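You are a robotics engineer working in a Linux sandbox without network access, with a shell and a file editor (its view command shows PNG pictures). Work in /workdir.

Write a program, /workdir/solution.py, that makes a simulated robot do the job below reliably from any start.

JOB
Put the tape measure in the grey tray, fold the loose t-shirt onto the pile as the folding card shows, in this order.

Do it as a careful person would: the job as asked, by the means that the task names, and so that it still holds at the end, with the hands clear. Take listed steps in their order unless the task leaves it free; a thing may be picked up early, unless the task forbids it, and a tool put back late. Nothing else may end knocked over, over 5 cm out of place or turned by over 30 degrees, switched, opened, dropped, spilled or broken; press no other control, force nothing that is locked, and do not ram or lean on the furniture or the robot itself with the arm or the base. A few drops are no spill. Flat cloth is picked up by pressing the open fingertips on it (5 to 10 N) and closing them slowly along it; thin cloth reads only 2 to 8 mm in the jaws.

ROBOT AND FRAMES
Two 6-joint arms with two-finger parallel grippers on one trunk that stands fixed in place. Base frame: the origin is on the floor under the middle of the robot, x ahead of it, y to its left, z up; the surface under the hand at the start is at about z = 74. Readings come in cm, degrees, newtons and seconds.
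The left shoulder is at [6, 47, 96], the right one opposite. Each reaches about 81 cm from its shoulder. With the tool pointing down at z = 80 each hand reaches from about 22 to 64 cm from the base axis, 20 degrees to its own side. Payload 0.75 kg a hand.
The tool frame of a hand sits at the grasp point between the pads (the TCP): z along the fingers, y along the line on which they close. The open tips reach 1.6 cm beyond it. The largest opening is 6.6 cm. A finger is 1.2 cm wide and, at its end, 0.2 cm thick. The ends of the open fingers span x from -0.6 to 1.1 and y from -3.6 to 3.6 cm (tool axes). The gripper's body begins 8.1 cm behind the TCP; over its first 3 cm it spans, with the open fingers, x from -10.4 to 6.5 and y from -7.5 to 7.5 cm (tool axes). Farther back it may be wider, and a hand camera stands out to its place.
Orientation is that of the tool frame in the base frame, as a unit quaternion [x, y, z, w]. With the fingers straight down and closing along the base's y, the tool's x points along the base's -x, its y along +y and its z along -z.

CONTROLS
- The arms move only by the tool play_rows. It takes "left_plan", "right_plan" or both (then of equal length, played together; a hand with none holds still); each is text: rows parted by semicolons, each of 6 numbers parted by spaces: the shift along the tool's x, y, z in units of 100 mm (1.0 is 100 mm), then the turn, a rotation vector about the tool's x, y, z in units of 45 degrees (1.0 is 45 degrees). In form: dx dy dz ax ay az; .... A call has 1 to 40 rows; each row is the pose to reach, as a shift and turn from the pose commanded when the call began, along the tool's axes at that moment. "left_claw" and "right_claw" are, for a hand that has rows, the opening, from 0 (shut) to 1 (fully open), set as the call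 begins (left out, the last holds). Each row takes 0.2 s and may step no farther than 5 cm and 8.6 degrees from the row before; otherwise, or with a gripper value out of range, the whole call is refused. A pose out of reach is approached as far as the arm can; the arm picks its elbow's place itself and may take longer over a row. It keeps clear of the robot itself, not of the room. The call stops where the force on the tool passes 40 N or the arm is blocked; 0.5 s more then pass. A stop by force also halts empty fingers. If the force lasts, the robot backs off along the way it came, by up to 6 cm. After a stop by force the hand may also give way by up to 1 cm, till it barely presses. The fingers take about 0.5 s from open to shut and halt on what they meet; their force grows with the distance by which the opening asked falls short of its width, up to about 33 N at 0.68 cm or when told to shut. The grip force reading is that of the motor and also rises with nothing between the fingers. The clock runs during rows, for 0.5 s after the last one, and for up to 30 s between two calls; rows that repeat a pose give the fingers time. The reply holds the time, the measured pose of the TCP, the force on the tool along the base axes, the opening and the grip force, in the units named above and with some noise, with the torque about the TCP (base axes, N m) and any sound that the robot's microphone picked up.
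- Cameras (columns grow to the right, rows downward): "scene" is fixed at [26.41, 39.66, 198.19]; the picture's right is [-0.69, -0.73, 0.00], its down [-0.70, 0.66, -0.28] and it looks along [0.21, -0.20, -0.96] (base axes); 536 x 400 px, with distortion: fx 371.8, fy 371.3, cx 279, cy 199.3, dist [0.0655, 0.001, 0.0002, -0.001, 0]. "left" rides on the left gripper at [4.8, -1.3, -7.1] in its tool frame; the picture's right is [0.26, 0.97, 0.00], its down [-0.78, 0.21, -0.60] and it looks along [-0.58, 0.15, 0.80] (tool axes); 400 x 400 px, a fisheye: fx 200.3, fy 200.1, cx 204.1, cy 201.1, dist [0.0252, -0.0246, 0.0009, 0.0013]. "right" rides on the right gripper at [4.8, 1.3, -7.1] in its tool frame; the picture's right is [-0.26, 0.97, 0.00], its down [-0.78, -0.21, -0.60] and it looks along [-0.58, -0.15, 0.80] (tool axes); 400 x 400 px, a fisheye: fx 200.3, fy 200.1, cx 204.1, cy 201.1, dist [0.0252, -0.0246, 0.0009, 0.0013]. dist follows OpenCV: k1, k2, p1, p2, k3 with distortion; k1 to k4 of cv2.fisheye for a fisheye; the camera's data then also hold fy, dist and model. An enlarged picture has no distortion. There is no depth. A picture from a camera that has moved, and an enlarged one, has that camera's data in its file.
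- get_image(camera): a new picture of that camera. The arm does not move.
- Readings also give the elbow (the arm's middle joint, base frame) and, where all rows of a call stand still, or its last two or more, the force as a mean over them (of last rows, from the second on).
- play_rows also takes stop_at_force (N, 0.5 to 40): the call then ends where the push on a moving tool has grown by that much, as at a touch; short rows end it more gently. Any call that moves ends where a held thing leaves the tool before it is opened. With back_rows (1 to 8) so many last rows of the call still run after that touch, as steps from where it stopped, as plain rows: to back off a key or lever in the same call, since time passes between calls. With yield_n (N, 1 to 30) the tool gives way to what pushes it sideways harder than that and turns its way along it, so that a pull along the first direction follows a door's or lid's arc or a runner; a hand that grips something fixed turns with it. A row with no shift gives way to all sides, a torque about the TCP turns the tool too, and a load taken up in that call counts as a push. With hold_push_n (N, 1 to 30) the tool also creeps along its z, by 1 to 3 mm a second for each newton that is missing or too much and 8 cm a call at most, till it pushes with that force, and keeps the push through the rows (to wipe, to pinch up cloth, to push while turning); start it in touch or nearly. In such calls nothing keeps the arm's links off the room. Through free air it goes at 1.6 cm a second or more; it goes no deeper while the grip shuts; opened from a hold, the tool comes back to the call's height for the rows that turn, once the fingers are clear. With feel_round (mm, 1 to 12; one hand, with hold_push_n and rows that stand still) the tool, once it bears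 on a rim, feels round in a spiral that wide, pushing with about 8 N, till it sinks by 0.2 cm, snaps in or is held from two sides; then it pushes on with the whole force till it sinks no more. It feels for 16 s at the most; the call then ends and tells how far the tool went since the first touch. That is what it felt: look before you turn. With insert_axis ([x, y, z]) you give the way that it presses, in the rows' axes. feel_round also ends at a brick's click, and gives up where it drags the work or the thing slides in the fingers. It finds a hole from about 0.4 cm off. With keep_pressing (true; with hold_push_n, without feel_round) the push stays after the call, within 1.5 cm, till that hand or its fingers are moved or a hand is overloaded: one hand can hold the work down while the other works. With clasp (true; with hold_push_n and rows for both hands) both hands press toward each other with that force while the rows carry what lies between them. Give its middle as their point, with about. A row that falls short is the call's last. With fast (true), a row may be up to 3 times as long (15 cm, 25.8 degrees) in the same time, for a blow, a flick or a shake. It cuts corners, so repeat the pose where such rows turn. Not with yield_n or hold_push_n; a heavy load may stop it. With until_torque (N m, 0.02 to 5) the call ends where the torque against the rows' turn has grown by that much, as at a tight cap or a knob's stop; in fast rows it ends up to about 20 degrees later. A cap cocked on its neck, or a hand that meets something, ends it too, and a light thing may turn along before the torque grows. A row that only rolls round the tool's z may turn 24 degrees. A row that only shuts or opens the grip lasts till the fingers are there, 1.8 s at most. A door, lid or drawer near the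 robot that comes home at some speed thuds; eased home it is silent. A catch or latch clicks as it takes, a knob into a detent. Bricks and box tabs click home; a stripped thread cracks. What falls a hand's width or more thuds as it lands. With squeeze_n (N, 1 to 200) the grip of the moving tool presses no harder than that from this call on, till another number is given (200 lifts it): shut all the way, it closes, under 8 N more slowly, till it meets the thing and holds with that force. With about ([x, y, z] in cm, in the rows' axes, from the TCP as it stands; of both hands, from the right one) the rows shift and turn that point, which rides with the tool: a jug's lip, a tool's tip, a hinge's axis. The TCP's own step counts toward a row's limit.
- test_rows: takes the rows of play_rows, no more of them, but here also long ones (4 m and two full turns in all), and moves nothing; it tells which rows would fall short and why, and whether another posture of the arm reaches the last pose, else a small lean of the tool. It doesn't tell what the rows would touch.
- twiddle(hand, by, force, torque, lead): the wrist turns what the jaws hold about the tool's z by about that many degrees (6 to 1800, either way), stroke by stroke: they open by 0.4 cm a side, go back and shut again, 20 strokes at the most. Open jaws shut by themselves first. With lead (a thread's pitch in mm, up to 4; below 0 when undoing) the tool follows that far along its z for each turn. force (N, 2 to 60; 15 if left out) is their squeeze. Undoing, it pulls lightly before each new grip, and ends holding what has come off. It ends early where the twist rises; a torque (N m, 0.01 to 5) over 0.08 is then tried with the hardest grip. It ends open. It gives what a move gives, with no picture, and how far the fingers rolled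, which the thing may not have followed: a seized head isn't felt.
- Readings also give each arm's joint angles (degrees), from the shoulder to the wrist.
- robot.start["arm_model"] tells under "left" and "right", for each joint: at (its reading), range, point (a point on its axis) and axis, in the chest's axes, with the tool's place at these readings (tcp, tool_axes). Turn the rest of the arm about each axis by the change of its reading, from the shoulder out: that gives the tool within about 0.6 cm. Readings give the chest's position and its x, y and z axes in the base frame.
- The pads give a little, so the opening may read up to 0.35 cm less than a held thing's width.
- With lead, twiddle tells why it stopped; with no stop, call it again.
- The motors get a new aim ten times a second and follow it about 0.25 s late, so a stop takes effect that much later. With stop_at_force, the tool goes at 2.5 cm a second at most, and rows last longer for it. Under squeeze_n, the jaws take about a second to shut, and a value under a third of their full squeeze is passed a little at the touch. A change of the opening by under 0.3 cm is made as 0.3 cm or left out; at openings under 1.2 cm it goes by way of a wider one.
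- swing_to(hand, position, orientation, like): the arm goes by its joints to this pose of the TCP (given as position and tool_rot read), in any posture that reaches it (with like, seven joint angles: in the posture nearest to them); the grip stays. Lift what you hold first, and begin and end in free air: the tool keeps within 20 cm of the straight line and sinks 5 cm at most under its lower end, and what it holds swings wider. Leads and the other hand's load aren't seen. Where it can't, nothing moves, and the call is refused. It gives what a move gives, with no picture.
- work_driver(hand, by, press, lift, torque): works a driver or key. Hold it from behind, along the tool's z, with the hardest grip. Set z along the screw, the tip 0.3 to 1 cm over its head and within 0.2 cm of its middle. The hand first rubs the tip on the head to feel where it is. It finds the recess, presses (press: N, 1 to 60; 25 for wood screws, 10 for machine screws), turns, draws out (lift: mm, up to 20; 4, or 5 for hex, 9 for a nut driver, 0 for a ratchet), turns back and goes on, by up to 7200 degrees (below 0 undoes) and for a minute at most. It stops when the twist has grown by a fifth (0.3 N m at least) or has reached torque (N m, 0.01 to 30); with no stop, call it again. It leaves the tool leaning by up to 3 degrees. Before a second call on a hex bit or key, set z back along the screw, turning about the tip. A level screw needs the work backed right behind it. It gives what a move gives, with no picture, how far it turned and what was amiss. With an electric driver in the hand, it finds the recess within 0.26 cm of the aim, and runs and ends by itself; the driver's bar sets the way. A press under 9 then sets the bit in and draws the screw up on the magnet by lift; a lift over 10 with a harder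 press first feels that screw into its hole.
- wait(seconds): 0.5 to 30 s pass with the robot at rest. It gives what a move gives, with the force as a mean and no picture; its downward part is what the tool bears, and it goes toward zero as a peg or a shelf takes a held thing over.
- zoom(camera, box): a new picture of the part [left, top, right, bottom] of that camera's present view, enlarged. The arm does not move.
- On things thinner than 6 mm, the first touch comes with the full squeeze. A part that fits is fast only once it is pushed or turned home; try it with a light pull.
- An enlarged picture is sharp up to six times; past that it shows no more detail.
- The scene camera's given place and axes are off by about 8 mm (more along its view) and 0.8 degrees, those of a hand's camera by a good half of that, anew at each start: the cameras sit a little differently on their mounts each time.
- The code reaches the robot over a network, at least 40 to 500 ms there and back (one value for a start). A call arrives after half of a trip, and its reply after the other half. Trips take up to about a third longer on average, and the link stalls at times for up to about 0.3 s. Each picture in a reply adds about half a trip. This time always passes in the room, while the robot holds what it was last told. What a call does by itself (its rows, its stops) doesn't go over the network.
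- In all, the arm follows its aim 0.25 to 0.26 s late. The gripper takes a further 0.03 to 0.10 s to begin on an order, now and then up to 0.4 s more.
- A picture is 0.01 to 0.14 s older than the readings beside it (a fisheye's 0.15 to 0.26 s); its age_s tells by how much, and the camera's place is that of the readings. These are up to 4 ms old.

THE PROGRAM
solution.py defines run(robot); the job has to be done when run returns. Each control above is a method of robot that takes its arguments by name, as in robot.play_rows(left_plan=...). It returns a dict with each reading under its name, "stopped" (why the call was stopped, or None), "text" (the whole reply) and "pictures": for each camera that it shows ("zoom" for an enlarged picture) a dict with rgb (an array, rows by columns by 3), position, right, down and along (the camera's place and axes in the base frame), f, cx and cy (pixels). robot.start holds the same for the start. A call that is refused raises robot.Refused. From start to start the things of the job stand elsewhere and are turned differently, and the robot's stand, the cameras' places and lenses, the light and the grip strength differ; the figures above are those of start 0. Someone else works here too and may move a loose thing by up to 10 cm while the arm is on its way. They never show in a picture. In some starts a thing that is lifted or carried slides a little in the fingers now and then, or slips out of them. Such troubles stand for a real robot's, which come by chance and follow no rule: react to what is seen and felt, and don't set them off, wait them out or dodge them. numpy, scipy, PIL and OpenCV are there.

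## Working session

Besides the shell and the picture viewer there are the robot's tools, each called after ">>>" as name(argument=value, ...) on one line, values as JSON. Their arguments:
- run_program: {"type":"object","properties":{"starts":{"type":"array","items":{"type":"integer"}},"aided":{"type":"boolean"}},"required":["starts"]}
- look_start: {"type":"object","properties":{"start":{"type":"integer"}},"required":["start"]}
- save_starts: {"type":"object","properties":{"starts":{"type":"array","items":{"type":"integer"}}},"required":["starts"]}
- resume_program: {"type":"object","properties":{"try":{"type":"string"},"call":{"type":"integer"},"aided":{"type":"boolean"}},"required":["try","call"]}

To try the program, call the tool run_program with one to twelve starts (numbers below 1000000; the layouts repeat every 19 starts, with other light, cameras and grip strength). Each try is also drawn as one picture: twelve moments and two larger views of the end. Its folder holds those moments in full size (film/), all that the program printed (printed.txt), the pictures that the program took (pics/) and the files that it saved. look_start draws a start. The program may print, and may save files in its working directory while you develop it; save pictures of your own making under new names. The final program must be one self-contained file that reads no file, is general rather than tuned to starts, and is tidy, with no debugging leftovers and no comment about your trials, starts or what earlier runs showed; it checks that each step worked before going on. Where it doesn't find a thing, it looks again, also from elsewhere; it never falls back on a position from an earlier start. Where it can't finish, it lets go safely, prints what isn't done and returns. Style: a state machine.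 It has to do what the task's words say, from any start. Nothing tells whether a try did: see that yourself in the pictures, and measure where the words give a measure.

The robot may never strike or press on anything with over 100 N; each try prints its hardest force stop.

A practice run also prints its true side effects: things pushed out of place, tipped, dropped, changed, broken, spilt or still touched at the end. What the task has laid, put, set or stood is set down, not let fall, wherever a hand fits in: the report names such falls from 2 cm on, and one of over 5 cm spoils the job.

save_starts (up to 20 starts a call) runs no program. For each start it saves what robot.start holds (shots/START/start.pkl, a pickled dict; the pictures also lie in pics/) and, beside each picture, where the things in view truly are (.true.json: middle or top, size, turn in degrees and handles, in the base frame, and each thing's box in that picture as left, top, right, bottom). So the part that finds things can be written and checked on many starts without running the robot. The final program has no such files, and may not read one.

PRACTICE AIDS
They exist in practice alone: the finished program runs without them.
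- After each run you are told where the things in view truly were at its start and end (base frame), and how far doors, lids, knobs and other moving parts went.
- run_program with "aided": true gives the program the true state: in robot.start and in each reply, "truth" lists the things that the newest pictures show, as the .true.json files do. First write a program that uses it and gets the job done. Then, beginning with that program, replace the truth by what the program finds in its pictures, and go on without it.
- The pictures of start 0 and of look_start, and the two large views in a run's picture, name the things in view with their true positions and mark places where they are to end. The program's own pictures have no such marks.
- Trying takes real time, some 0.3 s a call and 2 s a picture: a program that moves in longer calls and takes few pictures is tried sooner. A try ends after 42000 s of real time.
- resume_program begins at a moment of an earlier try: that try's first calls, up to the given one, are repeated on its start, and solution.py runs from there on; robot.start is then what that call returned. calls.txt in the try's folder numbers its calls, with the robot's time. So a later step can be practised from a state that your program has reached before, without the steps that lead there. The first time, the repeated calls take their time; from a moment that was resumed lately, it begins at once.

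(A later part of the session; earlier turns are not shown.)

```bash
cd /workdir; cat src/b_arms.py src/c_vision.py
```

```text
# -------------------------------------------------------------------- arms

class Arms:
    """Moves the hands. A pose is the true (fingertip position, tool rotation).

    The motors' readings are a little off; joint_error and offset are what has to
    be added to the read joint angles and to the fingertips that follow from them.
    """

    def __init__(self, robot):
        self.robot = robot
        self.state = robot.start
        chest = np.array(robot.start["chest position"], float)
        self.shoulder = {h: chest + robot.start["arm_model"][h]["point"][1] for h in HANDS}
        self.joint_error = {h: np.zeros(6) for h in HANDS}
        self.offset = {h: np.zeros(3) for h in HANDS}
        self.shut = dict.fromkeys(HANDS, False)

    def call(self, name, **arguments):
        reply = getattr(self.robot, name)(**arguments)
        if "left_position" in reply:
            self.state = reply
        return reply

    def reading(self, hand):
        """The read pose, and the read joint angles with the same signs for both arms."""
        tool = Rotation.from_quat(self.state[hand + "_tool_rot"])
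        q, sign = self.state[hand + "_joint angles"], -SIDE[hand]
        return (self.state[hand + "_position"] + tool.apply(TIP), tool,
                vec(sign * q[0], q[1], q[3], sign * q[4], q[5], sign * q[6]))

    def error(self, hand, q):
        """The shift and rotation from the read pose to the true one, at read angles q."""
        read_points, read_tool = self.links(hand, q)
        points, tool = self.links(hand, q + self.joint_error[hand])
        return points[3] - read_points[3] + self.offset[hand], tool * read_tool.inv()

    def pose(self, hand):
        tip, tool, q = self.reading(hand)
        shift, rotation = self.error(hand, q)
        return tip + shift, rotation * tool

    def as_read(self, hand, tip, tool):
        shift, rotation = self.error(hand, self.angles(hand, tip, tool) - self.joint_error[hand])
        return tip - shift, rotation.inv() * tool

    def tip(self, hand):
        return self.pose(hand)[0]

    def rotation(self, hand):
        return self.pose(hand)[1]

    def joints(self, hand):
        return self.reading(hand)[2] + self.joint_error[hand]

    def opening(self, hand):
        return self.state[hand + "_gripper_width"]

    def links(self, hand, q):
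        """Shoulder, elbow, wrist and fingertips at joint angles q, and the tool rotation."""
        waist = turn("z", q[0])
        forearm = waist * turn("y", q[1] + q[2])
        tool = forearm * turn("ZYZ", q[3:])
        shoulder = self.shoulder[hand]
        elbow = shoulder + (waist * turn("y", q[1] + ELBOW_OFFSET)).apply(UP * UPPER_ARM)
        wrist = elbow + forearm.apply(UP * FOREARM)
        return np.array([shoulder, elbow, wrist, wrist + tool.apply(UP * HAND + TIP)]), tool

    def angles(self, hand, tip, tool):
        """The waist, shoulder, elbow and three wrist angles for a pose."""
        wrist = tip - tool.apply(UP * HAND + TIP) - self.shoulder[hand]
        span = np.clip(np.linalg.norm(wrist), 1, UPPER_ARM + FOREARM - 0.01)
        bend = np.degrees(np.arccos((span ** 2 - UPPER_ARM ** 2 - FOREARM ** 2) / (2 * UPPER_ARM * FOREARM)))
        rise = np.arccos((UPPER_ARM ** 2 + span ** 2 - FOREARM ** 2) / (2 * UPPER_ARM * span))
        upper = np.degrees(np.arctan2(np.hypot(*wrist[:2]), wrist[2]) - rise)
        forearm = turn("z", heading_of(wrist)) * turn("y", upper + bend)
        return np.r_[heading_of(wrist), upper - ELBOW_OFFSET, bend + ELBOW_OFFSET,
                     (forearm.inv() * tool).as_euler("ZYZ", degrees=True)]

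    def within_reach(self, hand, tip, tool):
        q = self.angles(hand, tip, tool)
        return q[1] < 67.5 and 38 < q[2] < 175 and q[4] < 123.5

    def reaching(self, hand, tip, tool, axis=None):
        """The pose, with the tool leant outward as far as it must; about axis first, if that is given."""
        fingers, outward = tool.apply(UP), tip - self.shoulder[hand]
        about = np.cross(fingers, outward) if axis is None else axis
        about = about / np.linalg.norm(about) * np.sign(np.cross(about, fingers) @ outward)
        leans = [Rotation.from_rotvec(about * angle, degrees=True) * tool for angle in range(90)]
        for leant in leans:
            if self.within_reach(hand, tip, leant):
                return tip, leant
        if axis is None:
            raise GiveUp(f"the {hand} hand cannot reach {np.round(tip)}")
        return self.reaching(hand, tip, max(leans, key=lambda leant: leant.apply(UP) @ outward))

    def level(self, hand, tip, closing, tilt=0, roll=90, lean=0):
        """A pose closing along that heading, with the rear fingertip lower only by tilt."""
        tool = pointing(closing, tilt, roll) * turn("y", lean)
        return self.reaching(hand, tip, tool, tool.apply([0, 1, 0]))

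    def first_roll(self, hand, tip, heading, slope, sense):
        """The roll, fingers one above the other, that leaves room for half a turn in that sense."""
        angle = self.angles(hand, *self.reaching(hand, tip, pointing(heading, slope, 90)))[5]
        return 90 if -ROLL_RANGE < sense * angle <= 180 - ROLL_RANGE else -90

    def unwound(self, hand, poses):
        """The poses, one after the other, rolled only as far as the wrist goes."""
        q, result = self.joints(hand), []
        angle, last = q[5], q[5] + (180 if q[4] < 0 else 0)
        for tip, tool in poses:
            solved = self.angles(hand, tip, tool)[5]
            angle, last = angle + wrap(solved - last), solved
            result.append((tip, tool * turn("z", np.clip(angle, -ROLL_RANGE, ROLL_RANGE) - angle)))
        return result

    def play(self, ways, step=4.0, swing=8.4, opening=None, **options):
        """Take the hands through their lists of poses, together and in straight lines."""
        rows = {h: [self.as_read(h, *self.pose(h))] for h in ways}
        for goals in zip(*([self.as_read(h, *pose) for pose in way] for h, way in ways.items())):
            legs = {h: (rows[h][-1], tip, (rows[h][-1][1].inv() * tool).as_rotvec())
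                    for h, (tip, tool) in zip(ways, goals)}
            count = int(max(max(np.linalg.norm(tip - begin[0]) / step,
                                np.degrees(np.linalg.norm(rotvec)) / swing)
                            for begin, tip, rotvec in legs.values())) + 1
            for h, ((tip0, tool0), tip, rotvec) in legs.items():
                rows[h] += [(tip0 + (tip - tip0) * u, tool0 * Rotation.from_rotvec(rotvec * u))
                            for u in np.arange(1, count + 1) / count]
        if opening is not None:
            for h, width in zip(ways, np.resize(opening, 2).tolist()):
                options[h + "_claw"], self.shut[h] = width / OPEN, width == 0
        for first in range(0, len(next(iter(rows.values()))) - 1, 40):
            plans = {h + "_plan": "; ".join(self.row(r[first], pose) for pose in r[first + 1:first + 41])
                     for h, r in rows.items()}
            if self.call("play_rows", **plans, **options)["stopped"]:
                return False
        return True

    @staticmethod
    def row(start, pose):
        (tip0, tool0), (tip, tool) = start, pose
        shift = tool0.inv().apply(tip - tool.apply(TIP) - tip0 + tool0.apply(TIP)) / 10
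        rotation = (tool0.inv() * tool).as_rotvec(degrees=True) / 45
        return " ".join(f"{x:.4f}" for x in (*shift, *rotation))

    def move(self, ways, **options):
        """As play, but leaning the tools where a pose is out of reach."""
        return self.play({h: [self.reaching(h, *pose) for pose in way] for h, way in ways.items()},
                         **options)

    def shift(self, shifts, **options):
        return self.move({h: [(self.tip(h) + d, self.rotation(h))] for h, d in shifts.items()},
                         **options)

    def stay(self, hands, rows=1, **options):
        return self.play({h: [self.pose(h)] * rows for h in hands}, **options)

    def downward(self, hands):
        """Straight down in the tools' axes, for pressing on the table."""
        return [float(x) for x in np.mean([self.rotation(h).inv().apply(-UP) for h in hands], 0)]

    def travel(self, goals, **options):
        """Go through free air by the joints, so that no wrist winds up on the way."""
        goals = {h: self.reaching(h, *pose) for h, pose in goals.items()}
        first = {h: self.joints(h) for h in goals}
        last = {h: self.angles(h, *pose) for h, pose in goals.items()}
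        count = 2 + int(max(np.max(abs(last[h] - first[h]) / [10, 10, 12, 16, 14, 16]) for h in goals))
        ways = {h: [] for h in goals}
        for h in goals:
            for u in np.arange(1, count + 1) / count:
                points, tool = self.links(h, first[h] + (last[h] - first[h]) * u)
                floor = self.tip(h)[2] * (1 - u) + goals[h][0][2] * u
                ways[h].append((at(points[3], max(points[3][2], floor)), tool))
        self.play(ways, step=14, swing=25, fast=True, **options)
        for h, (tip, tool) in goals.items():
            if abs(self.joints(h) - last[h]).max() > 25:
                self.swing(h, tip + UP * 4, tool, last[h])

    def swing(self, hand, tip, tool, q):
        sign = -SIDE[hand]
        like = sign * q[0], q[1], 0, q[2], sign * q[3], q[4], sign * q[5]
        tip, tool = self.as_read(hand, tip, tool)
        self.call("swing_to", hand=hand, like=[float(x) for x in like],
                  position=(tip - tool.apply(TIP)).tolist(), orientation=tool.as_quat().tolist())

    def sight_gap(self, hand, q, eye, points):
        """By how much the lines of sight from eye to points miss the arm at angles q."""
        shoulder, elbow, wrist, tip = self.links(hand, q)[0]
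        centres = np.vstack([np.linspace(shoulder, elbow, 6), np.linspace(elbow, wrist, 6),
                             np.linspace(wrist, tip, 6)[1:]])
        radii = np.r_[[6.0] * 12, 7.0, 9.0, 8.5, 5.5, 4.0]
        rays = (points - eye) / np.linalg.norm(points - eye, axis=1)[:, None]
        gaps = np.linalg.norm(np.cross(rays[:, None], centres - eye), axis=2) - radii
        return gaps.min(1)


# ------------------------------------------------------------------ vision

def project(camera, points):
    """Pixel positions of points in a picture."""
    x, y, z = np.moveaxis((np.asarray(points, float) - camera["position"]) @ camera_axes(camera).T, -1, 0)
    k = camera.get("dist")
    if camera.get("model") == "fisheye":
        radius = np.hypot(x, y) + 1e-9
        angle = np.arctan2(radius, z)
        scale = angle * np.polyval([k[3], k[2], k[1], k[0], 1], angle ** 2) / radius
        u, v = x * scale, y * scale
    else:
        u, v = x / z, y / z
        if k is not None:
            r2 = u * u + v * v
            scale = np.polyval([k[4], k[1], k[0], 1], r2)
            u, v = (u * scale + 2 * k[2] * u * v + k[3] * (r2 + 2 * u * u),
                    v * scale + k[2] * (r2 + 2 * v * v) + 2 * k[3] * u * v)
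    return np.stack([camera["cx"] + camera["f"] * u,
                     camera["cy"] + camera.get("fy", camera["f"]) * v], -1)


def remounted(camera, error):
    """The camera, shifted by error[:3] and turned by error[3:]."""
    rotation = Rotation.from_rotvec(error[3:], degrees=True)
    axes = {axis: rotation.apply(camera[axis]) for axis in ("right", "down", "along")}
    return {**camera, **axes, "position": camera["position"] + error[:3]}


def camera_axes(camera):
    return np.array([camera[axis] for axis in ("right", "down", "along")], float)


def colours(rgb):
    """Blueness, yellowness and brightness of each pixel."""
    red, green, blue = np.moveaxis(cv2.GaussianBlur(rgb.astype(np.float32), (0, 0), 0.7), 2, 0)
    total = red + green + blue
    return ((blue - red) / (total + 30), (np.minimum(red, 1.3 * green) - blue) / (total + 30),
            total / 3)


def disc(radius):
    return cv2.getStructuringElement(cv2.MORPH_ELLIPSE, (2 * radius + 1,) * 2).astype(bool)


class Plan:
    """A picture laid out as seen from straight above, true for things at height z."""

    CORNER, SIZE, PER_CM = vec(14, -52), (72, 128), 4

    def __init__(self, picture, z):
        cells = np.stack(np.meshgrid(*(np.arange(n * self.PER_CM) for n in self.SIZE), indexing="ij"), -1)
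        self.places = self.CORNER + cells / self.PER_CM
        points = np.dstack([self.places, np.full(cells.shape[:2], z)])
        pixels, rays = project(picture, points), points - picture["position"]
        rows, columns = picture["rgb"].shape[:2]
        seen = ((pixels > 1) & (pixels < (columns - 2, rows - 2))).all(2)
        seen &= rays @ picture["along"] > 0.45 * np.linalg.norm(rays, axis=2)
        self.rgb = cv2.remap(picture["rgb"], pixels.astype(np.float32), None, cv2.INTER_LINEAR)
        blue, yellow, light = colours(self.rgb)
        table_light = np.percentile(light[seen], 70) if seen.any() else 0
        self.yellow = seen & (yellow > 0.17)
        self.cloth = ndimage.binary_opening(seen & (blue > 0.1), disc(1))
        self.grey = seen & (light < 0.62 * table_light) & ~self.cloth & ~self.yellow
        self.hidden = ~seen | ndimage.binary_opening(self.grey & (light < 0.4 * table_light), disc(3))

    def mask(self, polygon):
        corners = np.round((polygon - self.CORNER)[:, ::-1] * self.PER_CM).astype(np.int32)
        return cv2.fillPoly(np.zeros(self.cloth.shape, np.uint8), [corners], 1) > 0

    def patches(self, mask, least, most):
        """The filled connected parts of a mask with an area in that range, largest first."""
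        labels, count = ndimage.label(ndimage.binary_fill_holes(mask))
        areas = np.bincount(labels.ravel())[1:] / self.PER_CM ** 2
        return [labels == 1 + i for i in np.argsort(-areas) if least < areas[i] < most]

    def edge(self, patch, unknown=False):
        """The points of a patch's outline that are in plain view."""
        rim = ndimage.binary_dilation(patch) & ~ndimage.binary_erosion(patch)
        return self.places[rim & ~ndimage.binary_dilation(self.hidden | unknown, disc(3))][::3]

    def box(self, patch):
        """The smallest rectangle round a patch: frame (along its length), length, width."""
        centre, (a, b), angle = cv2.minAreaRect(self.places[patch].astype(np.float32))
        return Frame(centre, angle if a >= b else angle + 90), max(a, b), min(a, b)


def find_tape(picture):
    plan = Plan(picture, TABLE + TAPE_HEIGHT / 2)
    for patch in plan.patches(ndimage.binary_opening(plan.yellow, disc(1)), 7, 36):
        hull = cv2.convexHull(plan.places[patch].astype(np.float32))[:, 0]
        patch = ndimage.binary_opening(plan.mask(hull), disc(6))
        if patch.any():
            frame, length, width = plan.box(patch)
            if width > 0.72 * TAPE_WIDTH and length < 1.5 * TAPE_WIDTH:
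                return frame.origin
    return None


def find_tray(picture):
    plan = Plan(picture, TABLE + TRAY_HEIGHT / 2)
    for patch in plan.patches(ndimage.binary_closing(plan.grey, disc(1)), 70, 170):
        patch = ndimage.binary_opening(patch, disc(4))
        if patch.any():
            frame, length, width = plan.box(patch)
            if abs(vec(length, width) - TRAY_SIZE - 0.8).max() < 2.0:
                return frame
    return None


def shirt_edge(plan, shirt, within):
    """The edge points of cloth near the outline of the spread shirt."""
    points = plan.edge(sum(plan.patches(plan.cloth, 20, 3000), np.zeros(plan.cloth.shape)) > 0)
    return points[distance_to_outline(points, shirt.polygon(whole_shirt())) < within]


def find_spread_shirt(picture):
    """The frame of the spread shirt: at the middle of the hem, heading for the collar."""
    plan = Plan(picture, FLAT_CLOTH)
    cloth = sum(plan.patches(plan.cloth, 150, 3000), np.zeros(plan.cloth.shape)) > 0
    votes = np.where(cloth, 1, np.where(plan.hidden, 0, -1)).astype(np.float32)
    votes = np.pad(votes[::plan.PER_CM, ::plan.PER_CM], 32)
    best = None
    for heading in range(-180, 180, 10):
        frame = Frame(vec(32, 32, 0) - toward(heading) * SHIRT_LENGTH / 2, heading)
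        corners = np.round(frame.polygon(whole_shirt())[:, ::-1]).astype(np.int32)
        inside = cv2.fillPoly(np.zeros((65, 65), np.uint8), [corners], 1) > 0
        pattern = 2.0 * inside - ndimage.binary_dilation(inside, disc(3))
        scores = cv2.matchTemplate(votes, pattern.astype(np.float32), cv2.TM_CCORR)
        cell = np.unravel_index(scores.argmax(), scores.shape)
        if best is None or scores.max() > best[0]:
            best = scores.max(), Frame(frame.origin[:2] - 32 + cell + plan.CORNER, heading)
    points = shirt_edge(plan, best[1], 4)
    if len(points) < 200:
        return None
    frame, _, misfit = fit_outline(points, whole_shirt, best[1])
    return frame if misfit < 3.0 else None


def find_block(picture, level, least, most, leave_out=(), near=None):
    """A patch of cloth whose outline lies that high over the table: its frame and edge points."""
    plan = Plan(picture, TABLE + level)
    others = sum((plan.mask(polygon) for polygon in leave_out), np.zeros(plan.cloth.shape)) > 0
    others = ndimage.binary_dilation(others, disc(3))
    solid = ndimage.binary_opening(ndimage.binary_fill_holes(plan.cloth) & ~others, disc(3))
    patches = plan.patches(solid, least, most)
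    if near is not None:
        patches.sort(key=lambda patch: np.linalg.norm(plan.places[patch].mean(0) - near[:2]))
    if not patches:
        return None
    frame, length, width = plan.box(patches[0])
    points = plan.edge(patches[0], others)
    if len(points) < 0.55 * (length + width) * 2 * plan.PER_CM * 2 / 3:
        return None
    return fit_outline(points, rectangle, frame, (length, width))[0], points


class Cloth(Frame):
    """The shirt in one of its forms: where it lies, its outline shape(*sizes) and how high that runs."""

    def __init__(self, frame, shape, sizes, level, edge=None):
        super().__init__(frame.origin, frame.heading)
        self.shape, self.sizes, self.level, self.edge = shape, vec(*sizes), level, edge

    def outline(self):
        return self.polygon(self.shape(*self.sizes))

    def moved(self, frame):
        return Cloth(frame, self.shape, self.sizes, self.level)

    def found_in(self, picture, leave_out):
        """The shirt as the picture shows it, if it lies about here and has this form."""
        block = find_block(picture, self.level, 250, 2000, leave_out, self.outline().mean(0))
        if block is None:
            return None
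        frame, sizes, misfit = fit_outline(block[1], self.shape, self, self.sizes)
        if misfit > 2.4 or (abs(sizes - self.sizes) > 4.5).any():
            return None
        edge, polygon = frame.local(block[1]), np.array(self.shape(*sizes))
        notch = np.array([cv2.pointPolygonTest(polygon.astype(np.float32), tuple(point), True) > 1.8 for point in edge])
        return Cloth(frame, self.shape, sizes, self.level, completed(edge[~notch], polygon))


def find_side(picture, across, side, above):
    """How far aside of the frame across cloth above that height reaches, seen from behind."""
    aside, height = np.meshgrid(np.arange(4, 14, 0.1), np.arange(above, PILE_HEIGHT + 4, 0.1))
    points = across.origin + side * aside[..., None] * across.axes[1] + height[..., None] * UP
    view = cv2.remap(picture["rgb"], project(picture, points).astype(np.float32), None, cv2.INTER_LINEAR)
    cloth = ndimage.binary_opening(colours(view)[0] > 0.1, disc(2))
    return aside[cloth].max() if cloth.any() else np.nan


def area(x0, x1, y0, y1):
    """Points spread over a part of the table."""
    return np.array([(x, y, TABLE + 1) for x in np.linspace(x0, x1, 9) for y in np.linspace(y0, y1, 9)])


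def around(point, reach):
    return area(point[0] - reach, point[0] + reach, point[1] - reach, point[1] + reach)


class Eye:
    """The cameras, and keeping the arms out of the scene camera's way."""

    # Resting places, as (outward heading, distance) from each shoulder.
    RESTS = [(-50, 32), (0, 27), (25, 27), (50, 27), (75, 27), (20, 46), (35, 44)]

    def __init__(self, arms):
        self.arms = arms
        self.camera = arms.robot.start["pictures"]["scene"]
        self.place = np.array(self.camera["position"], float)
        self.latest = self.camera
        self.mount_error = {name: np.zeros(6) for name in ("scene",) + HANDS}

    def shot(self, hand):
        """A picture of a hand's camera and the arm's reading beside it."""
        return self.arms.call("get_image", camera=hand)["pictures"][hand], self.arms.reading(hand)

    def placed(self, name, picture, reading=None):
        """The picture with its camera's true place and axes."""
        error = self.mount_error[name]
        if name == "scene":
            return remounted(picture, error)
        (tip, tool, q), position = reading, np.asarray(picture["position"])
        shift, rotation = self.arms.error(name, q)
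        place = tip + shift + rotation.apply(position - tip + tool.apply(error[:3]))
        rotation = rotation * Rotation.from_rotvec(tool.apply(error[3:]), degrees=True)
        return remounted(picture, np.r_[place - position, rotation.as_rotvec(degrees=True)])

    def from_hand(self, hand):
        self.arms.stay([hand])
        return self.placed(hand, *self.shot(hand))

    def zoom(self, points):
        pixels = project(self.placed("scene", self.camera), points)
        size = self.camera["rgb"].shape[1::-1]
        box = np.clip([pixels.min(0) - 4, pixels.max(0) + 4], 0, size).astype(int)
        self.latest = self.arms.call("zoom", camera="scene", box=box.ravel().tolist())["pictures"]["zoom"]
        return self.placed("scene", self.latest)

    def rest(self, hand, points, choice):
        """The resting pose that hides least of the points (or the next best one)."""
        ranking = []
        for heading, distance in self.RESTS:
            heading *= SIDE[hand]
            pose = self.arms.shoulder[hand] + toward(heading) * distance, pointing(heading)
            q = self.arms.angles(hand, *pose)
            covered = np.clip(1 - self.arms.sight_gap(hand, q, self.place, points) / 3, 0, 2).sum()
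            ranking.append((covered + abs(q - self.arms.joints(hand))[:3].sum() / 200, pose))
        return sorted(ranking, key=lambda entry: entry[0])[choice][1]

    def step_aside(self, points, hands=HANDS, choice=0):
        goals = {h: self.rest(h, points, choice) for h in hands}
        goals = {h: pose for h, pose in goals.items() if np.linalg.norm(pose[0] - self.arms.tip(h)) > 3}
        if goals:
            self.arms.travel(goals)

    def from_above(self, hand, point, turned=0):
        """A picture of a hand's camera that looks down on a point ahead of the fingers."""
        shoulder = at(self.arms.shoulder[hand], TABLE + 32)
        heading = heading_of(point - shoulder) + turned
        reach = at(point, TABLE + 32) - toward(heading) * 17 - shoulder
        tip = shoulder + toward(heading_of(reach)) * np.clip(np.linalg.norm(reach), 22, 40)
        self.arms.travel({hand: (tip, pointing(heading, -24))}, opening=OPEN)
        return self.from_hand(hand)

    def views(self, points):
        """Pictures of the points, each from another place or with the arms elsewhere."""
        middle = points.mean(0)
        for choice, hand in enumerate(HANDS if middle[1] > -3 else HANDS[::-1]):
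            self.step_aside(points, choice=choice)
            yield self.zoom(middle + (points - middle) * (1.1 + 0.4 * choice))
            yield self.from_above(hand, middle)

    def find(self, what, finder, points):
        """What finder makes of the first picture of the points that is good enough."""
        for picture in self.views(points):
            found = finder(picture)
            if found is not None:
                return found
        raise GiveUp(f"{what} was not found")

    def calibrate(self, shirt, shots):
        """Fit the errors of the arms and the cameras so that all shots show one and the same shirt.

        A shot is (camera's name, picture, arm's reading). A fit that leaves any shot out is not kept.
        """
        likely = np.r_[3, 3, 3, [0.8] * 6, [0.9, 0.4, 0.5, 3, 1.3, 3, 0.5, 0.5, 0.25, *[0.4] * 6] * 2]

        def adopt(x):
            self.mount_error["scene"] = x[3:9]
            for h, part in zip(HANDS, x[9:].reshape(2, -1)):
                self.arms.joint_error[h], self.arms.offset[h], self.mount_error[h] = np.split(part, [6, 9])
            return Frame(shirt.origin[:2] + x[:2], shirt.heading + x[2])

        def rays(shot, frame, within):
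            picture = self.placed(*shot)
            points = shirt_edge(Plan(picture, FLAT_CLOTH), frame, within)
            offsets = np.c_[points, np.full(len(points), FLAT_CLOTH)] - picture["position"]
            offsets = offsets[-offsets[:, 2] > 0.4 * np.linalg.norm(offsets, axis=1)]
            return offsets[::1 + len(offsets) // 150] @ camera_axes(picture).T

        def misses(x):
            outline, result = adopt(x).polygon(whole_shirt()), []
            for shot, own_rays in zip(shots, all_rays):
                picture = self.placed(*shot)
                place, ways = picture["position"], own_rays @ camera_axes(picture)
                points = place[:2] + ways[:, :2] / ways[:, 2:] * (FLAT_CLOTH - place[2])
                result.append(distance_to_outline(points, outline))
            return result

        x = np.zeros(len(likely))
        for within, scale in ((14, 6.0), (7, 2.0), (3, 0.7), (1.5, 0.25)):
            frame = adopt(x)
            all_rays = [rays(shot, frame, within) for shot in shots]
            x = least_squares(lambda x: np.r_[soften(np.concatenate(misses(x)), scale), x / likely],
                              x, x_scale=likely, max_nfev=8).x
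        fits = all(len(miss) > 30 and np.median(miss) < 0.45 for miss in misses(x))
        adopt(x * fits)
        return fits
```

```bash
cd /workdir; cat dev/v_25.py; cat dev/v_30.py; cat runs/025_start80/printed.txt | cut -c1-260 | head -90
```

```text
class J(DevJob):
    def see_sides(self, beyond):
        sides = super().see_sides(beyond)
        T = self.arms.truth or []; P = sorted([t for t in T if t['name'] == 'folded blue t-shirt'], key=lambda t: -t['centre'][2]); S = [t for t in T if t['name'] == 'blue t-shirt']
        if P and S: log('  true pile', self.pile.local(P[0]['centre']), short(wrap(P[0]['yaw'] + 90 - self.pile.heading)), 'neck', self.pile.local(S[0]['neck']), 'hem', self.pile.local(np.array(S[0]['own_corners'])[:2])[:, 1])
        return sides
def make(robot): return J(robot)
class J(DevJob):
    def see_sides(self, beyond):
        sides = super().see_sides(beyond)
        T = self.arms.truth or []; P = sorted([t for t in T if t['name'] == 'folded blue t-shirt'], key=lambda t: -t['centre'][2]); S = [t for t in T if t['name'] == 'blue t-shirt']
        if P and S: log('  true pile', self.pile.local(P[0]['centre']), short(wrap(P[0]['yaw'] + 90 - self.pile.heading)), 'neck', self.pile.local(S[0]['neck']), 'hem', self.pile.local(np.array(S[0]['own_corners'])[:2])[:, 1])
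        return sides
    RESUME = '/workdir/dev/r94.pkl'
    def return_pile(self): return None
def make(robot): return J(robot)
Done.
```

```bash
cd /workdir; ls dev | tr '\n' ' '; diff dev/src_026/d_job.py src/d_job.py
```

```text
__pycache__ build.sh cal1.py cal2.py cal3.py cal4.py cal5.py cal6.py corners.py ed.py elev.py fake.py final.py ghost.py hems.py hooks.py lg.py lg.sh lib0.py lib1.py mont.py necks.py packets.py pics.py pilecmp.py pileerr.py pilefit.py r100.pkl r94.pkl rear.py regress.py replay.py scene.pkl seen.py sh.py smoke.py smoke.sh solution_026.py src_016 src_017 src_019 src_021 src_023 src_025 src_026 stereo.py sum.sh top.py tv.py tvis.py v_11.py v_13.py v_14.py v_16.py v_17.py v_18.py v_19.py v_20.py v_21.py v_22.py v_23.py v_24.py v_25.py v_27.py v_30.py v_cal.py v_fake.py v_ghost.py 19,20c19,20
<     # The hem is drawn wider by so much a side, and laid so far short of the neck.
<     HEM_SPREAD, HEM_SHORT = 1.3, 1.0
---
>     # The hem is drawn wider by so much, less on the side that unrolls more, and laid so far short of the neck.
>     HEM_SPREAD, HEM_SHORT = {"left": 0.7, "right": 1.7}, 1.0
30,31c30,31
<     # Its shoulders are steered so far to the left of the pile's middle; they settle to the right when it is let go.
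<     SETTLING = 0.35
---
>     # It is steered so far to the left of the pile's middle, since it settles to the right when it is let go.
>     SETTLING = 0.2
80a81,89
>     def gather(self, hands):
>         """Close the fingers along the cloth while they press on it; a jolt lifts them, so they then press anew."""
>         arms = self.arms
>         push = dict(hold_push_n=7, insert_axis=arms.downward(hands))
>         for _ in range(3):
>             if self.press(hands, **push) and arms.stay(hands, opening=0, **push):
>                 return
>         arms.stay(hands, opening=0)
> 
82c91
<         """Press the open fingertips on the cloth and close them along it; a hand that gets too little tries again."""
---
>         """Pinch up the cloth at these poses; a hand that gets too little tries again."""
86,89c95
<             push = dict(hold_push_n=7, insert_axis=arms.downward(poses))
<             if self.press(poses, **push):
<                 self.note("pressed")
<                 arms.stay(poses, opening=0, **push) or arms.stay(poses, opening=0)
---
>             self.gather(poses)
185,187c191
<         misfit = self.eye.calibrate(self.shirt, shots)
<         self.note("calibrated", misfit)
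<         return self.take_tape if misfit < 0.45 else self.calibrate
---
>         return self.take_tape if self.eye.calibrate(self.shirt, shots) else self.calibrate
299a304,310
>     def is_bare(self, spot):
>         """Whether the table shows at a spot under the right hand, or a layer of cloth has stayed behind there."""
>         plan = Plan(self.eye.from_hand("right"), FLAT_CLOTH)
>         share = plan.cloth[np.linalg.norm(plan.places - spot[:2], axis=2) < 1.0].mean()
>         self.note("bare", share)
>         return share < 0.6
> 
312c323
<         if not self.holding():
---
>         if not (self.holding() and self.is_bare(shirt.point(2.5, at_hem + 1.5))):
388c399
<         grips = {h: shirt.local(arms.tip(h)) + (0, -SIDE[h] * self.HEM_SPREAD) for h in HANDS}
---
>         grips = {h: shirt.local(arms.tip(h)) + (0, -SIDE[h] * self.HEM_SPREAD[h]) for h in HANDS}
462c473
<         self.aim = Frame(self.pile.point(1.5 - shirt.sizes[0] / 2, 0), self.pile.heading + 180)
---
>         self.aim = Frame(self.pile.point(1.5 - shirt.sizes[0] / 2, -0.3), self.pile.heading + 180)
488a500,505
>     def askew(self, shoulders, widest):
>         """By what angle the laid shirt lies to the left; what reaches over the pile's edge counts as a shoulder."""
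>         shoulders = np.where(np.isnan(shoulders), widest, shoulders)
>         left, right = shoulders + (widest - shoulders) * np.clip(widest - PILE_WIDTH / 2, 0, 1)
>         return np.degrees(np.nan_to_num((left - right) / 2 - self.SETTLING) / (self.shirt.sizes[0] - 2))
> 
490c507
<         """Pull the shirt into its place, steering its shoulders to the middle; if a flap hangs down, lay it anew."""
---
>         """Pull the shirt into its place, steering it to the pile's middle; if a flap hangs down, lay it anew."""
493d509
<         lies_on_pile = np.isfinite(shoulders).all()
495,502c511,516
<             aside = np.nan_to_num((shoulders[0] - shoulders[1]) / 2 - self.SETTLING)
<             askew = np.degrees(aside / (self.shirt.sizes[0] - 2))
<             headings = self.aim.heading, np.clip(self.aim.heading - 1.2 * askew, square - 8, square + 8)
<             stations = [self.station(*self.DESCENT[-1], begin + (end - begin) * u, np.interp(u, (0, 0.6), headings))
<                         for u in (0.3, 0.65, 1)]
<             self.carry_packet(stations, 0.6, exactly=True)
<             self.aim = Frame(self.aim.origin, headings[1])
<             self.note("steered", headings[1] - square)
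---
>             steered = np.clip(self.aim.heading - 1.2 * self.askew(shoulders, widest), square - 8, square + 8)
>             self.carry_packet([self.station(*self.DESCENT[-1], begin + (end - begin) * u,
>                                             np.interp(u, (0, 0.6), (self.aim.heading, steered)))
>                                for u in (0.3, 0.65, 1)], 0.6, exactly=True)
>             self.aim = Frame(self.aim.origin, steered)
>             self.note("steered", steered - square)
504c518
<         flaps = widest > np.maximum(shoulders + 0.5, PILE_WIDTH / 2 + 1.3)
---
>         flaps = widest > np.fmax(shoulders + 0.5, PILE_WIDTH / 2 + 1.3)
507c521
<             self.aim = Frame(self.aim.origin, np.clip(self.aim.heading + flaps @ (-5, 5), square - 8, square + 8))
---
>             self.aim = Frame(self.aim.origin, square + flaps @ (-2, 2))
512c526
<         return self.check_stack if lies_on_pile else self.inspect_shirt
---
>         return self.check_stack if np.isfinite(shoulders).any() else self.inspect_shirt
```

```bash
cd /workdir; cat dev/hooks.py; cat dev/hems.py; cat dev/corners.py; ls runs/025_start80 runs/025_start80/* | head -60; cat dev/lg.sh
```

```text
# ---- development hooks
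import os, pickle, time, traceback
np.set_printoptions(precision=1, suppress=True, linewidth=200)
START = int(os.getcwd().split('start')[-1].split('_')[0])
LOG = open('log.txt', 'a')
def log(*a): print(*a, file=LOG, flush=True)
def short(x):
    if isinstance(x, dict): return '{' + ' '.join(f'{k[0]}:{short(v)}' for k, v in x.items()) + '}'
    if isinstance(x, (float, np.floating)): return f'{x:.1f}'
    return str(x)
class DevArms(Arms):
    n = 0; truth = None
    def call(self, name, **k):
        r = super().call(name, **k); self.n += 1
        if name in ('zoom', 'get_image'): self.truth = r.get('truth')
        extra = [l for l in r['text'].split('\n') if l and not l.startswith(('left_', 'right_', 'clock', 'chest', 'left joints', 'right joints', 'head pan', 'stops so far'))] if name in ('play_rows', 'swing_to') else []
        if r.get('stopped') or extra or name == 'swing_to': log(f'  ! #{self.n} {name}', (r.get("stopped") or ' | '.join(extra))[:150], *([f"{h[0]} {self.tip(h)} F{np.round(r[h + '_contact_force']).astype(int)} w{self.opening(h)}" for h in HANDS] if r.get('stopped') else []))
        return r
class DevEye(Eye):
    k = 0; tag = ''
    def zoom(self, points):
        p = super().zoom(points); self.k += 1; name = f'v{self.k:02d}_{self.tag}'
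        cv2.imwrite(name + '.png', p['rgb'][:, :, ::-1])
        pickle.dump(dict(pic=p, truth=self.arms.truth, tips={h: self.arms.tip(h) for h in HANDS}, rots={h: self.arms.rotation(h).as_quat() for h in HANDS}, error=self.mount_error['scene']), open(name + '.pkl', 'wb'))
        return p
    def shot(self, hand):
        p, reading = super().shot(hand)
        if self.tag in ('align_packet', 'check_stack', 'fetch_pile', 'return_pile'):
            self.k += 1; pickle.dump(dict(pic=self.placed(hand, p, reading), truth=self.arms.truth, pile=(self.job.pile.origin, self.job.pile.heading)), open(f'h{self.k:02d}_{self.tag}_{hand}.pkl' if self.tag != 'check_stack' else 'v99_stacked.pkl', 'wb'))
        return p, reading
def enc(x):
    if isinstance(x, Cloth): return dict(C=(x.origin, x.heading, x.shape.__name__, x.sizes, x.level, x.edge))
    if isinstance(x, Frame): return dict(F=(x.origin, x.heading))
    return type(x)(map(enc, x)) if isinstance(x, (list, tuple)) else x
def dec(x):
    if isinstance(x, dict) and 'F' in x: return Frame(*x['F'])
    if isinstance(x, dict) and 'C' in x: o, h, f, *r = x['C']; return Cloth(Frame(o, h), globals()[f], *r)
    return type(x)(map(dec, x)) if isinstance(x, (list, tuple)) else x
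class DevJob(Job):
    SNAP = (); RESUME = RESUME_AT = None; name = ''
    def __init__(self, robot):
        S = self.RESUME and pickle.load(open(self.RESUME, 'rb'))
        if S:
            class R:
                Refused = robot.Refused; start = {**S['start'], **S['state'], **{k: v for k, v in robot.start.items() if k != 'pictures'}}
                def __getattr__(s, k, r=robot): return getattr(r, k)
            robot = R()
        self.first = robot.start
        super().__init__(robot); self.arms = DevArms(robot); self.eye = DevEye(self.arms); self.t0 = time.time(); self.eye.job = self
        if S:
            self.arms.joint_error, self.arms.offset, self.eye.mount_error, self.arms.n, self.arms.shut = S['joint_error'], S['offset'], S['mount_error'], S['n'], S['shut']
            for k, v in S['job'].items(): setattr(self, k, dec(v))
            self.calibrate = getattr(self, self.RESUME_AT or S['name'])
    def enter(self, state):
        self.name = state.__name__
        if self.name != 'inspect_shirt':
            self.eye.tag = self.name
            log(f'== {self.name} #{self.arms.n} t={self.arms.state["clock"]} real={time.time() - self.t0:.0f}')
        a, e = self.arms, self.eye
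        job = {k: enc(v) for k, v in vars(self).items() if k not in ('arms', 'eye', 'first', 't0', 'calibrate')}
        pickle.dump(dict(name=self.name, job=job, shut=a.shut, joint_error=a.joint_error, offset=a.offset, mount_error=e.mount_error, start=self.first, state={k: v for k, v in a.state.items() if k != 'pictures'}, n=a.n), open(f's{a.n:03d}_{self.name}.pkl', 'wb'))
        try: nxt = super().enter(state)
        except (GiveUp, self.arms.robot.Refused) as reason: log('  GIVE UP', reason); raise
        if self.name == 'calibrate': log('  joints', short(self.arms.joint_error))
        return nxt
    def true(self, name):
        T = [t for t in self.arms.truth or [] if t['name'] == name]
        return ' '.join(' '.join(f'{k}={v}' for k, v in t.items() if k in ('centre', 'yaw', 'corners', 'top_z', 'neck', 'lies_open') and not (k == 'yaw' and 'tape' in name)) for t in T).replace(', ', ',')
    def see_tape_and_tray(self):
        super().see_tape_and_tray(); log('  tape', self.tape[:2], self.true('tape measure'), 'tray', self.tray.origin[:2], round(self.tray.heading), self.true('grey tray'))
    def see_spread_shirt(self):
        super().see_spread_shirt(); log('  shirt', self.shirt.origin[:2], short(self.shirt.heading), 'pile', self.pile.origin[:2], self.true('folded blue t-shirt'), 'lane', self.tray and short(self.lane()))
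    def note(self, tag, *args):
        a = self.arms
        if tag == 'seen': return log('  seen', *map(short, args), '|', self.true('blue t-shirt'))
        if tag in ('shoulders', 'beyond'): return log(' ', tag, np.array(args[0], float))
        if tag == 'pile': return log('  pile', *map(short, args), '|', self.true('folded blue t-shirt'), '|', self.true('blue t-shirt') if self.name == 'return_pile' else '')
        log(f'  #{a.n} {tag}', *map(short, args), *[f"| {h[0]} {a.tip(h)} F{np.round(a.state[h + '_contact_force']).astype(int)} w{a.opening(h)}" for h in HANDS])
        if (tag not in ('near', 'calibrated', 'carried', 'lowered', 'pressed', 'slack')) if self.SNAP == 'all' else (self.name, tag) in self.SNAP:
            self.eye.tag = self.name + '-' + tag; m = (a.tip('left') + a.tip('right')) / 2; r = 12 + np.linalg.norm(a.tip('left') - a.tip('right')) / 2
            self.eye.zoom(np.vstack([around(m, r), around(m, r * .7) + UP * (m[2] - TABLE + 3)])); self.eye.tag = self.name
def run(robot):
    job = make(robot)
    try: job.run()
    except Exception: log(traceback.format_exc()[-900:])
    log('end', job.undone, job.arms.state['clock'], round(time.time() - job.t0))
"""the shirt's own hem corners (t) and cuff tops (t) through the stages, in the frame of the collar (t>0: robot's left)"""
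import pickle,glob,numpy as np,sys,re
def T(d,n): return [t for t in d['truth'] or [] if t['name']==n]
def ax(h): h=np.radians(h); return np.array([[np.cos(h),np.sin(h)],[-np.sin(h),np.cos(h)]])
for run in sys.argv[1:]:
 for D in sorted(glob.glob(f'/workdir/runs/{run}_start*')):
  log=open(D+'/log.txt').read(); out=[D[-2:]]
  seen=re.findall(r'seen \[(.*?)\] (\S+) \[(.*?)\]',log)
  strips=[s for s in seen if len(s[2].split())==3]; out.append('w%s'%strips[-1][2].split()[0].ljust(4))
  for tag in ('swing_strip','shift_packet'):
    fs=sorted(glob.glob(D+f'/v*_{tag}.pkl'))
    t=fs and T(pickle.load(open(fs[-1],'rb')),'blue t-shirt')
    if not t: out.append('-'); continue
    s=strips[-1] if tag=='swing_strip' else seen[-1]
    C=np.array(t[0]['own_corners']); L=(C[:2,:2]-np.array(s[0].split(),float)[:2])@ax(float(s[1])).T
    out.append(tag[:2]+' '+' '.join('(%4.1f %4.1f)'%(l[0],-l[1]) for l in L))
  for f in sorted(glob.glob(D+'/h*_lay_packet_right.pkl'))[:1]+glob.glob(D+'/v99_stacked.pkl'):
    d=pickle.load(open(f,'rb')); t=T(d,'blue t-shirt')[0]; p=T(d,'folded blue t-shirt')[0]
    C=np.array(t['own_corners']); L=(C[:,:2]-p['centre'][:2])@ax(p['yaw']+90).T
    out.append('| '+' '.join('(%4.1f %5.1f %4.1f)'%(*l,z-78.2) for l,z in zip(L[:2],C[:,2])))
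  out.append('lays %d'%log.count('shoulders'))
  print(*out)
import sys,glob,pickle,re
exec(open('/workdir/src/a_base.py').read())
np.set_printoptions(precision=1,suppress=True,linewidth=200)
for r in sys.argv[1:]:
  for d in sorted(glob.glob(f'runs/{r}_*')):
    src=open(d+'/solution.py').read(); n=int(d.split('start')[1]); V=None
    m=re.search(r'\nV = (\{.*?\})\nclass',src,re.S)
    if m: V=eval(m[1],dict(P='P',Q='Q')).get(n)
    out=[]
    def corners(T,F): 
        S=[t for t in T if t['name']=='blue t-shirt'][0]; return ' '.join(str(F.local(c)) for c in S['own_corners'][:2])
    def pile(T):
        P=sorted([t for t in T if t['name']=='folded blue t-shirt'],key=lambda t:-t['centre'][2]); return P and Frame(P[0]['centre'],P[0]['yaw']+90)
    for f in sorted(glob.glob(d+'/v*_fold_hem.pkl'))[:1] if r=='019' else sorted(glob.glob(d+'/v*_swing_strip.pkl'))[-1:]:
        S=[t for t in pickle.load(open(f,'rb'))['truth'] if t['name']=='blue t-shirt'][0]; c=np.array(S['own_corners']); out.append(f'strip gap {c[1,1]-c[0,1]:.1f}')
    for f in sorted(glob.glob(d+'/v*_shift_packet.pkl'))[-1:]:
        S=[t for t in pickle.load(open(f,'rb'))['truth'] if t['name']=='blue t-shirt'][0]; c=np.array(S['own_corners']); out.append(f'packet {c[:2,1]-S["neck"][1]}')
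    for f in sorted(glob.glob(d+'/h_laid1.pkl')):
        D=pickle.load(open(f,'rb')); T=D['left']['truth']+D['right']['truth']; out.append('first '+corners(T,pile(T)))
    for f in glob.glob(d+'/v99_stacked.pkl'):
        T=pickle.load(open(f,'rb'))['truth']
        if pile(T): out.append('end '+corners(T,pile(T)))
    print(r,n,str(V).replace(' ',''),' | '.join(out))
runs/025_start80/calls.txt
runs/025_start80/film.png
runs/025_start80/h08_fetch_pile_left.pkl
runs/025_start80/h09_fetch_pile_left.pkl
runs/025_start80/h11_align_packet_left.pkl
runs/025_start80/h12_align_packet_right.pkl
runs/025_start80/h13_align_packet_left.pkl
runs/025_start80/h14_align_packet_right.pkl
runs/025_start80/h15_align_packet_left.pkl
runs/025_start80/h16_align_packet_right.pkl
runs/025_start80/h18_return_pile_left.pkl
runs/025_start80/h19_return_pile_left.pkl
runs/025_start80/log.txt
runs/025_start80/printed.txt
runs/025_start80/s000_calibrate.pkl
runs/025_start80/s018_take_tape.pkl
runs/025_start80/s028_put_tape.pkl
runs/025_start80/s034_take_tape.pkl
runs/025_start80/s037_spread_face_down.pkl
runs/025_start80/s049_inspect_shirt.pkl
runs/025_start80/s051_fold_near_side.pkl
runs/025_start80/s060_inspect_shirt.pkl
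runs/025_start80/s062_swing_strip.pkl
runs/025_start80/s068_inspect_shirt.pkl
runs/025_start80/s070_fold_hem.pkl
runs/025_start80/s081_inspect_shirt.pkl
runs/025_start80/s083_shift_packet.pkl
runs/025_start80/s089_inspect_shirt.pkl
runs/025_start80/s091_fetch_pile.pkl
runs/025_start80/s100_fetch_pile.pkl
runs/025_start80/s103_lift_packet.pkl
runs/025_start80/s111_lay_packet.pkl
runs/025_start80/s115_align_packet.pkl
runs/025_start80/s128_check_stack.pkl
runs/025_start80/s132_return_pile.pkl
runs/025_start80/s140_return_pile.pkl
runs/025_start80/s143_finish.pkl
runs/025_start80/solution.py
runs/025_start80/v01_calibrate.pkl
runs/025_start80/v01_calibrate.png
runs/025_start80/v02_spread_face_down.pkl
runs/025_start80/v02_spread_face_down.png
runs/025_start80/v03_spread_face_down.pkl
runs/025_start80/v03_spread_face_down.png
runs/025_start80/v04_fold_near_side.pkl
runs/025_start80/v04_fold_near_side.png
runs/025_start80/v05_swing_strip.pkl
runs/025_start80/v05_swing_strip.png
runs/025_start80/v06_fold_hem.pkl
runs/025_start80/v06_fold_hem.png
runs/025_start80/v07_shift_packet.pkl
runs/025_start80/v07_shift_packet.png
runs/025_start80/v10_lift_packet.pkl
runs/025_start80/v10_lift_packet.png
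runs/025_start80/v99_stacked.pkl

runs/025_start80:
calls.txt
film
film.png
#!/bin/bash
# lg.sh run from to starts... : compact log part
r=$1; a=$2; b=$3; shift 3
for n in "$@"; do echo "-- $n"; sed -n "/== $a/,/== $b/p" runs/${r}_start$n*/log.txt | grep -v '^==' | sed -E 's/centre=[^ ]* //g; s/corners=[^ ]* //; s/lies_open=[^ ]* //; s/ +/ /g; s/; the commanded pose.*one//; s/\(the readings[^)]*\)//' | cut -c1-${W:-150}; done
```

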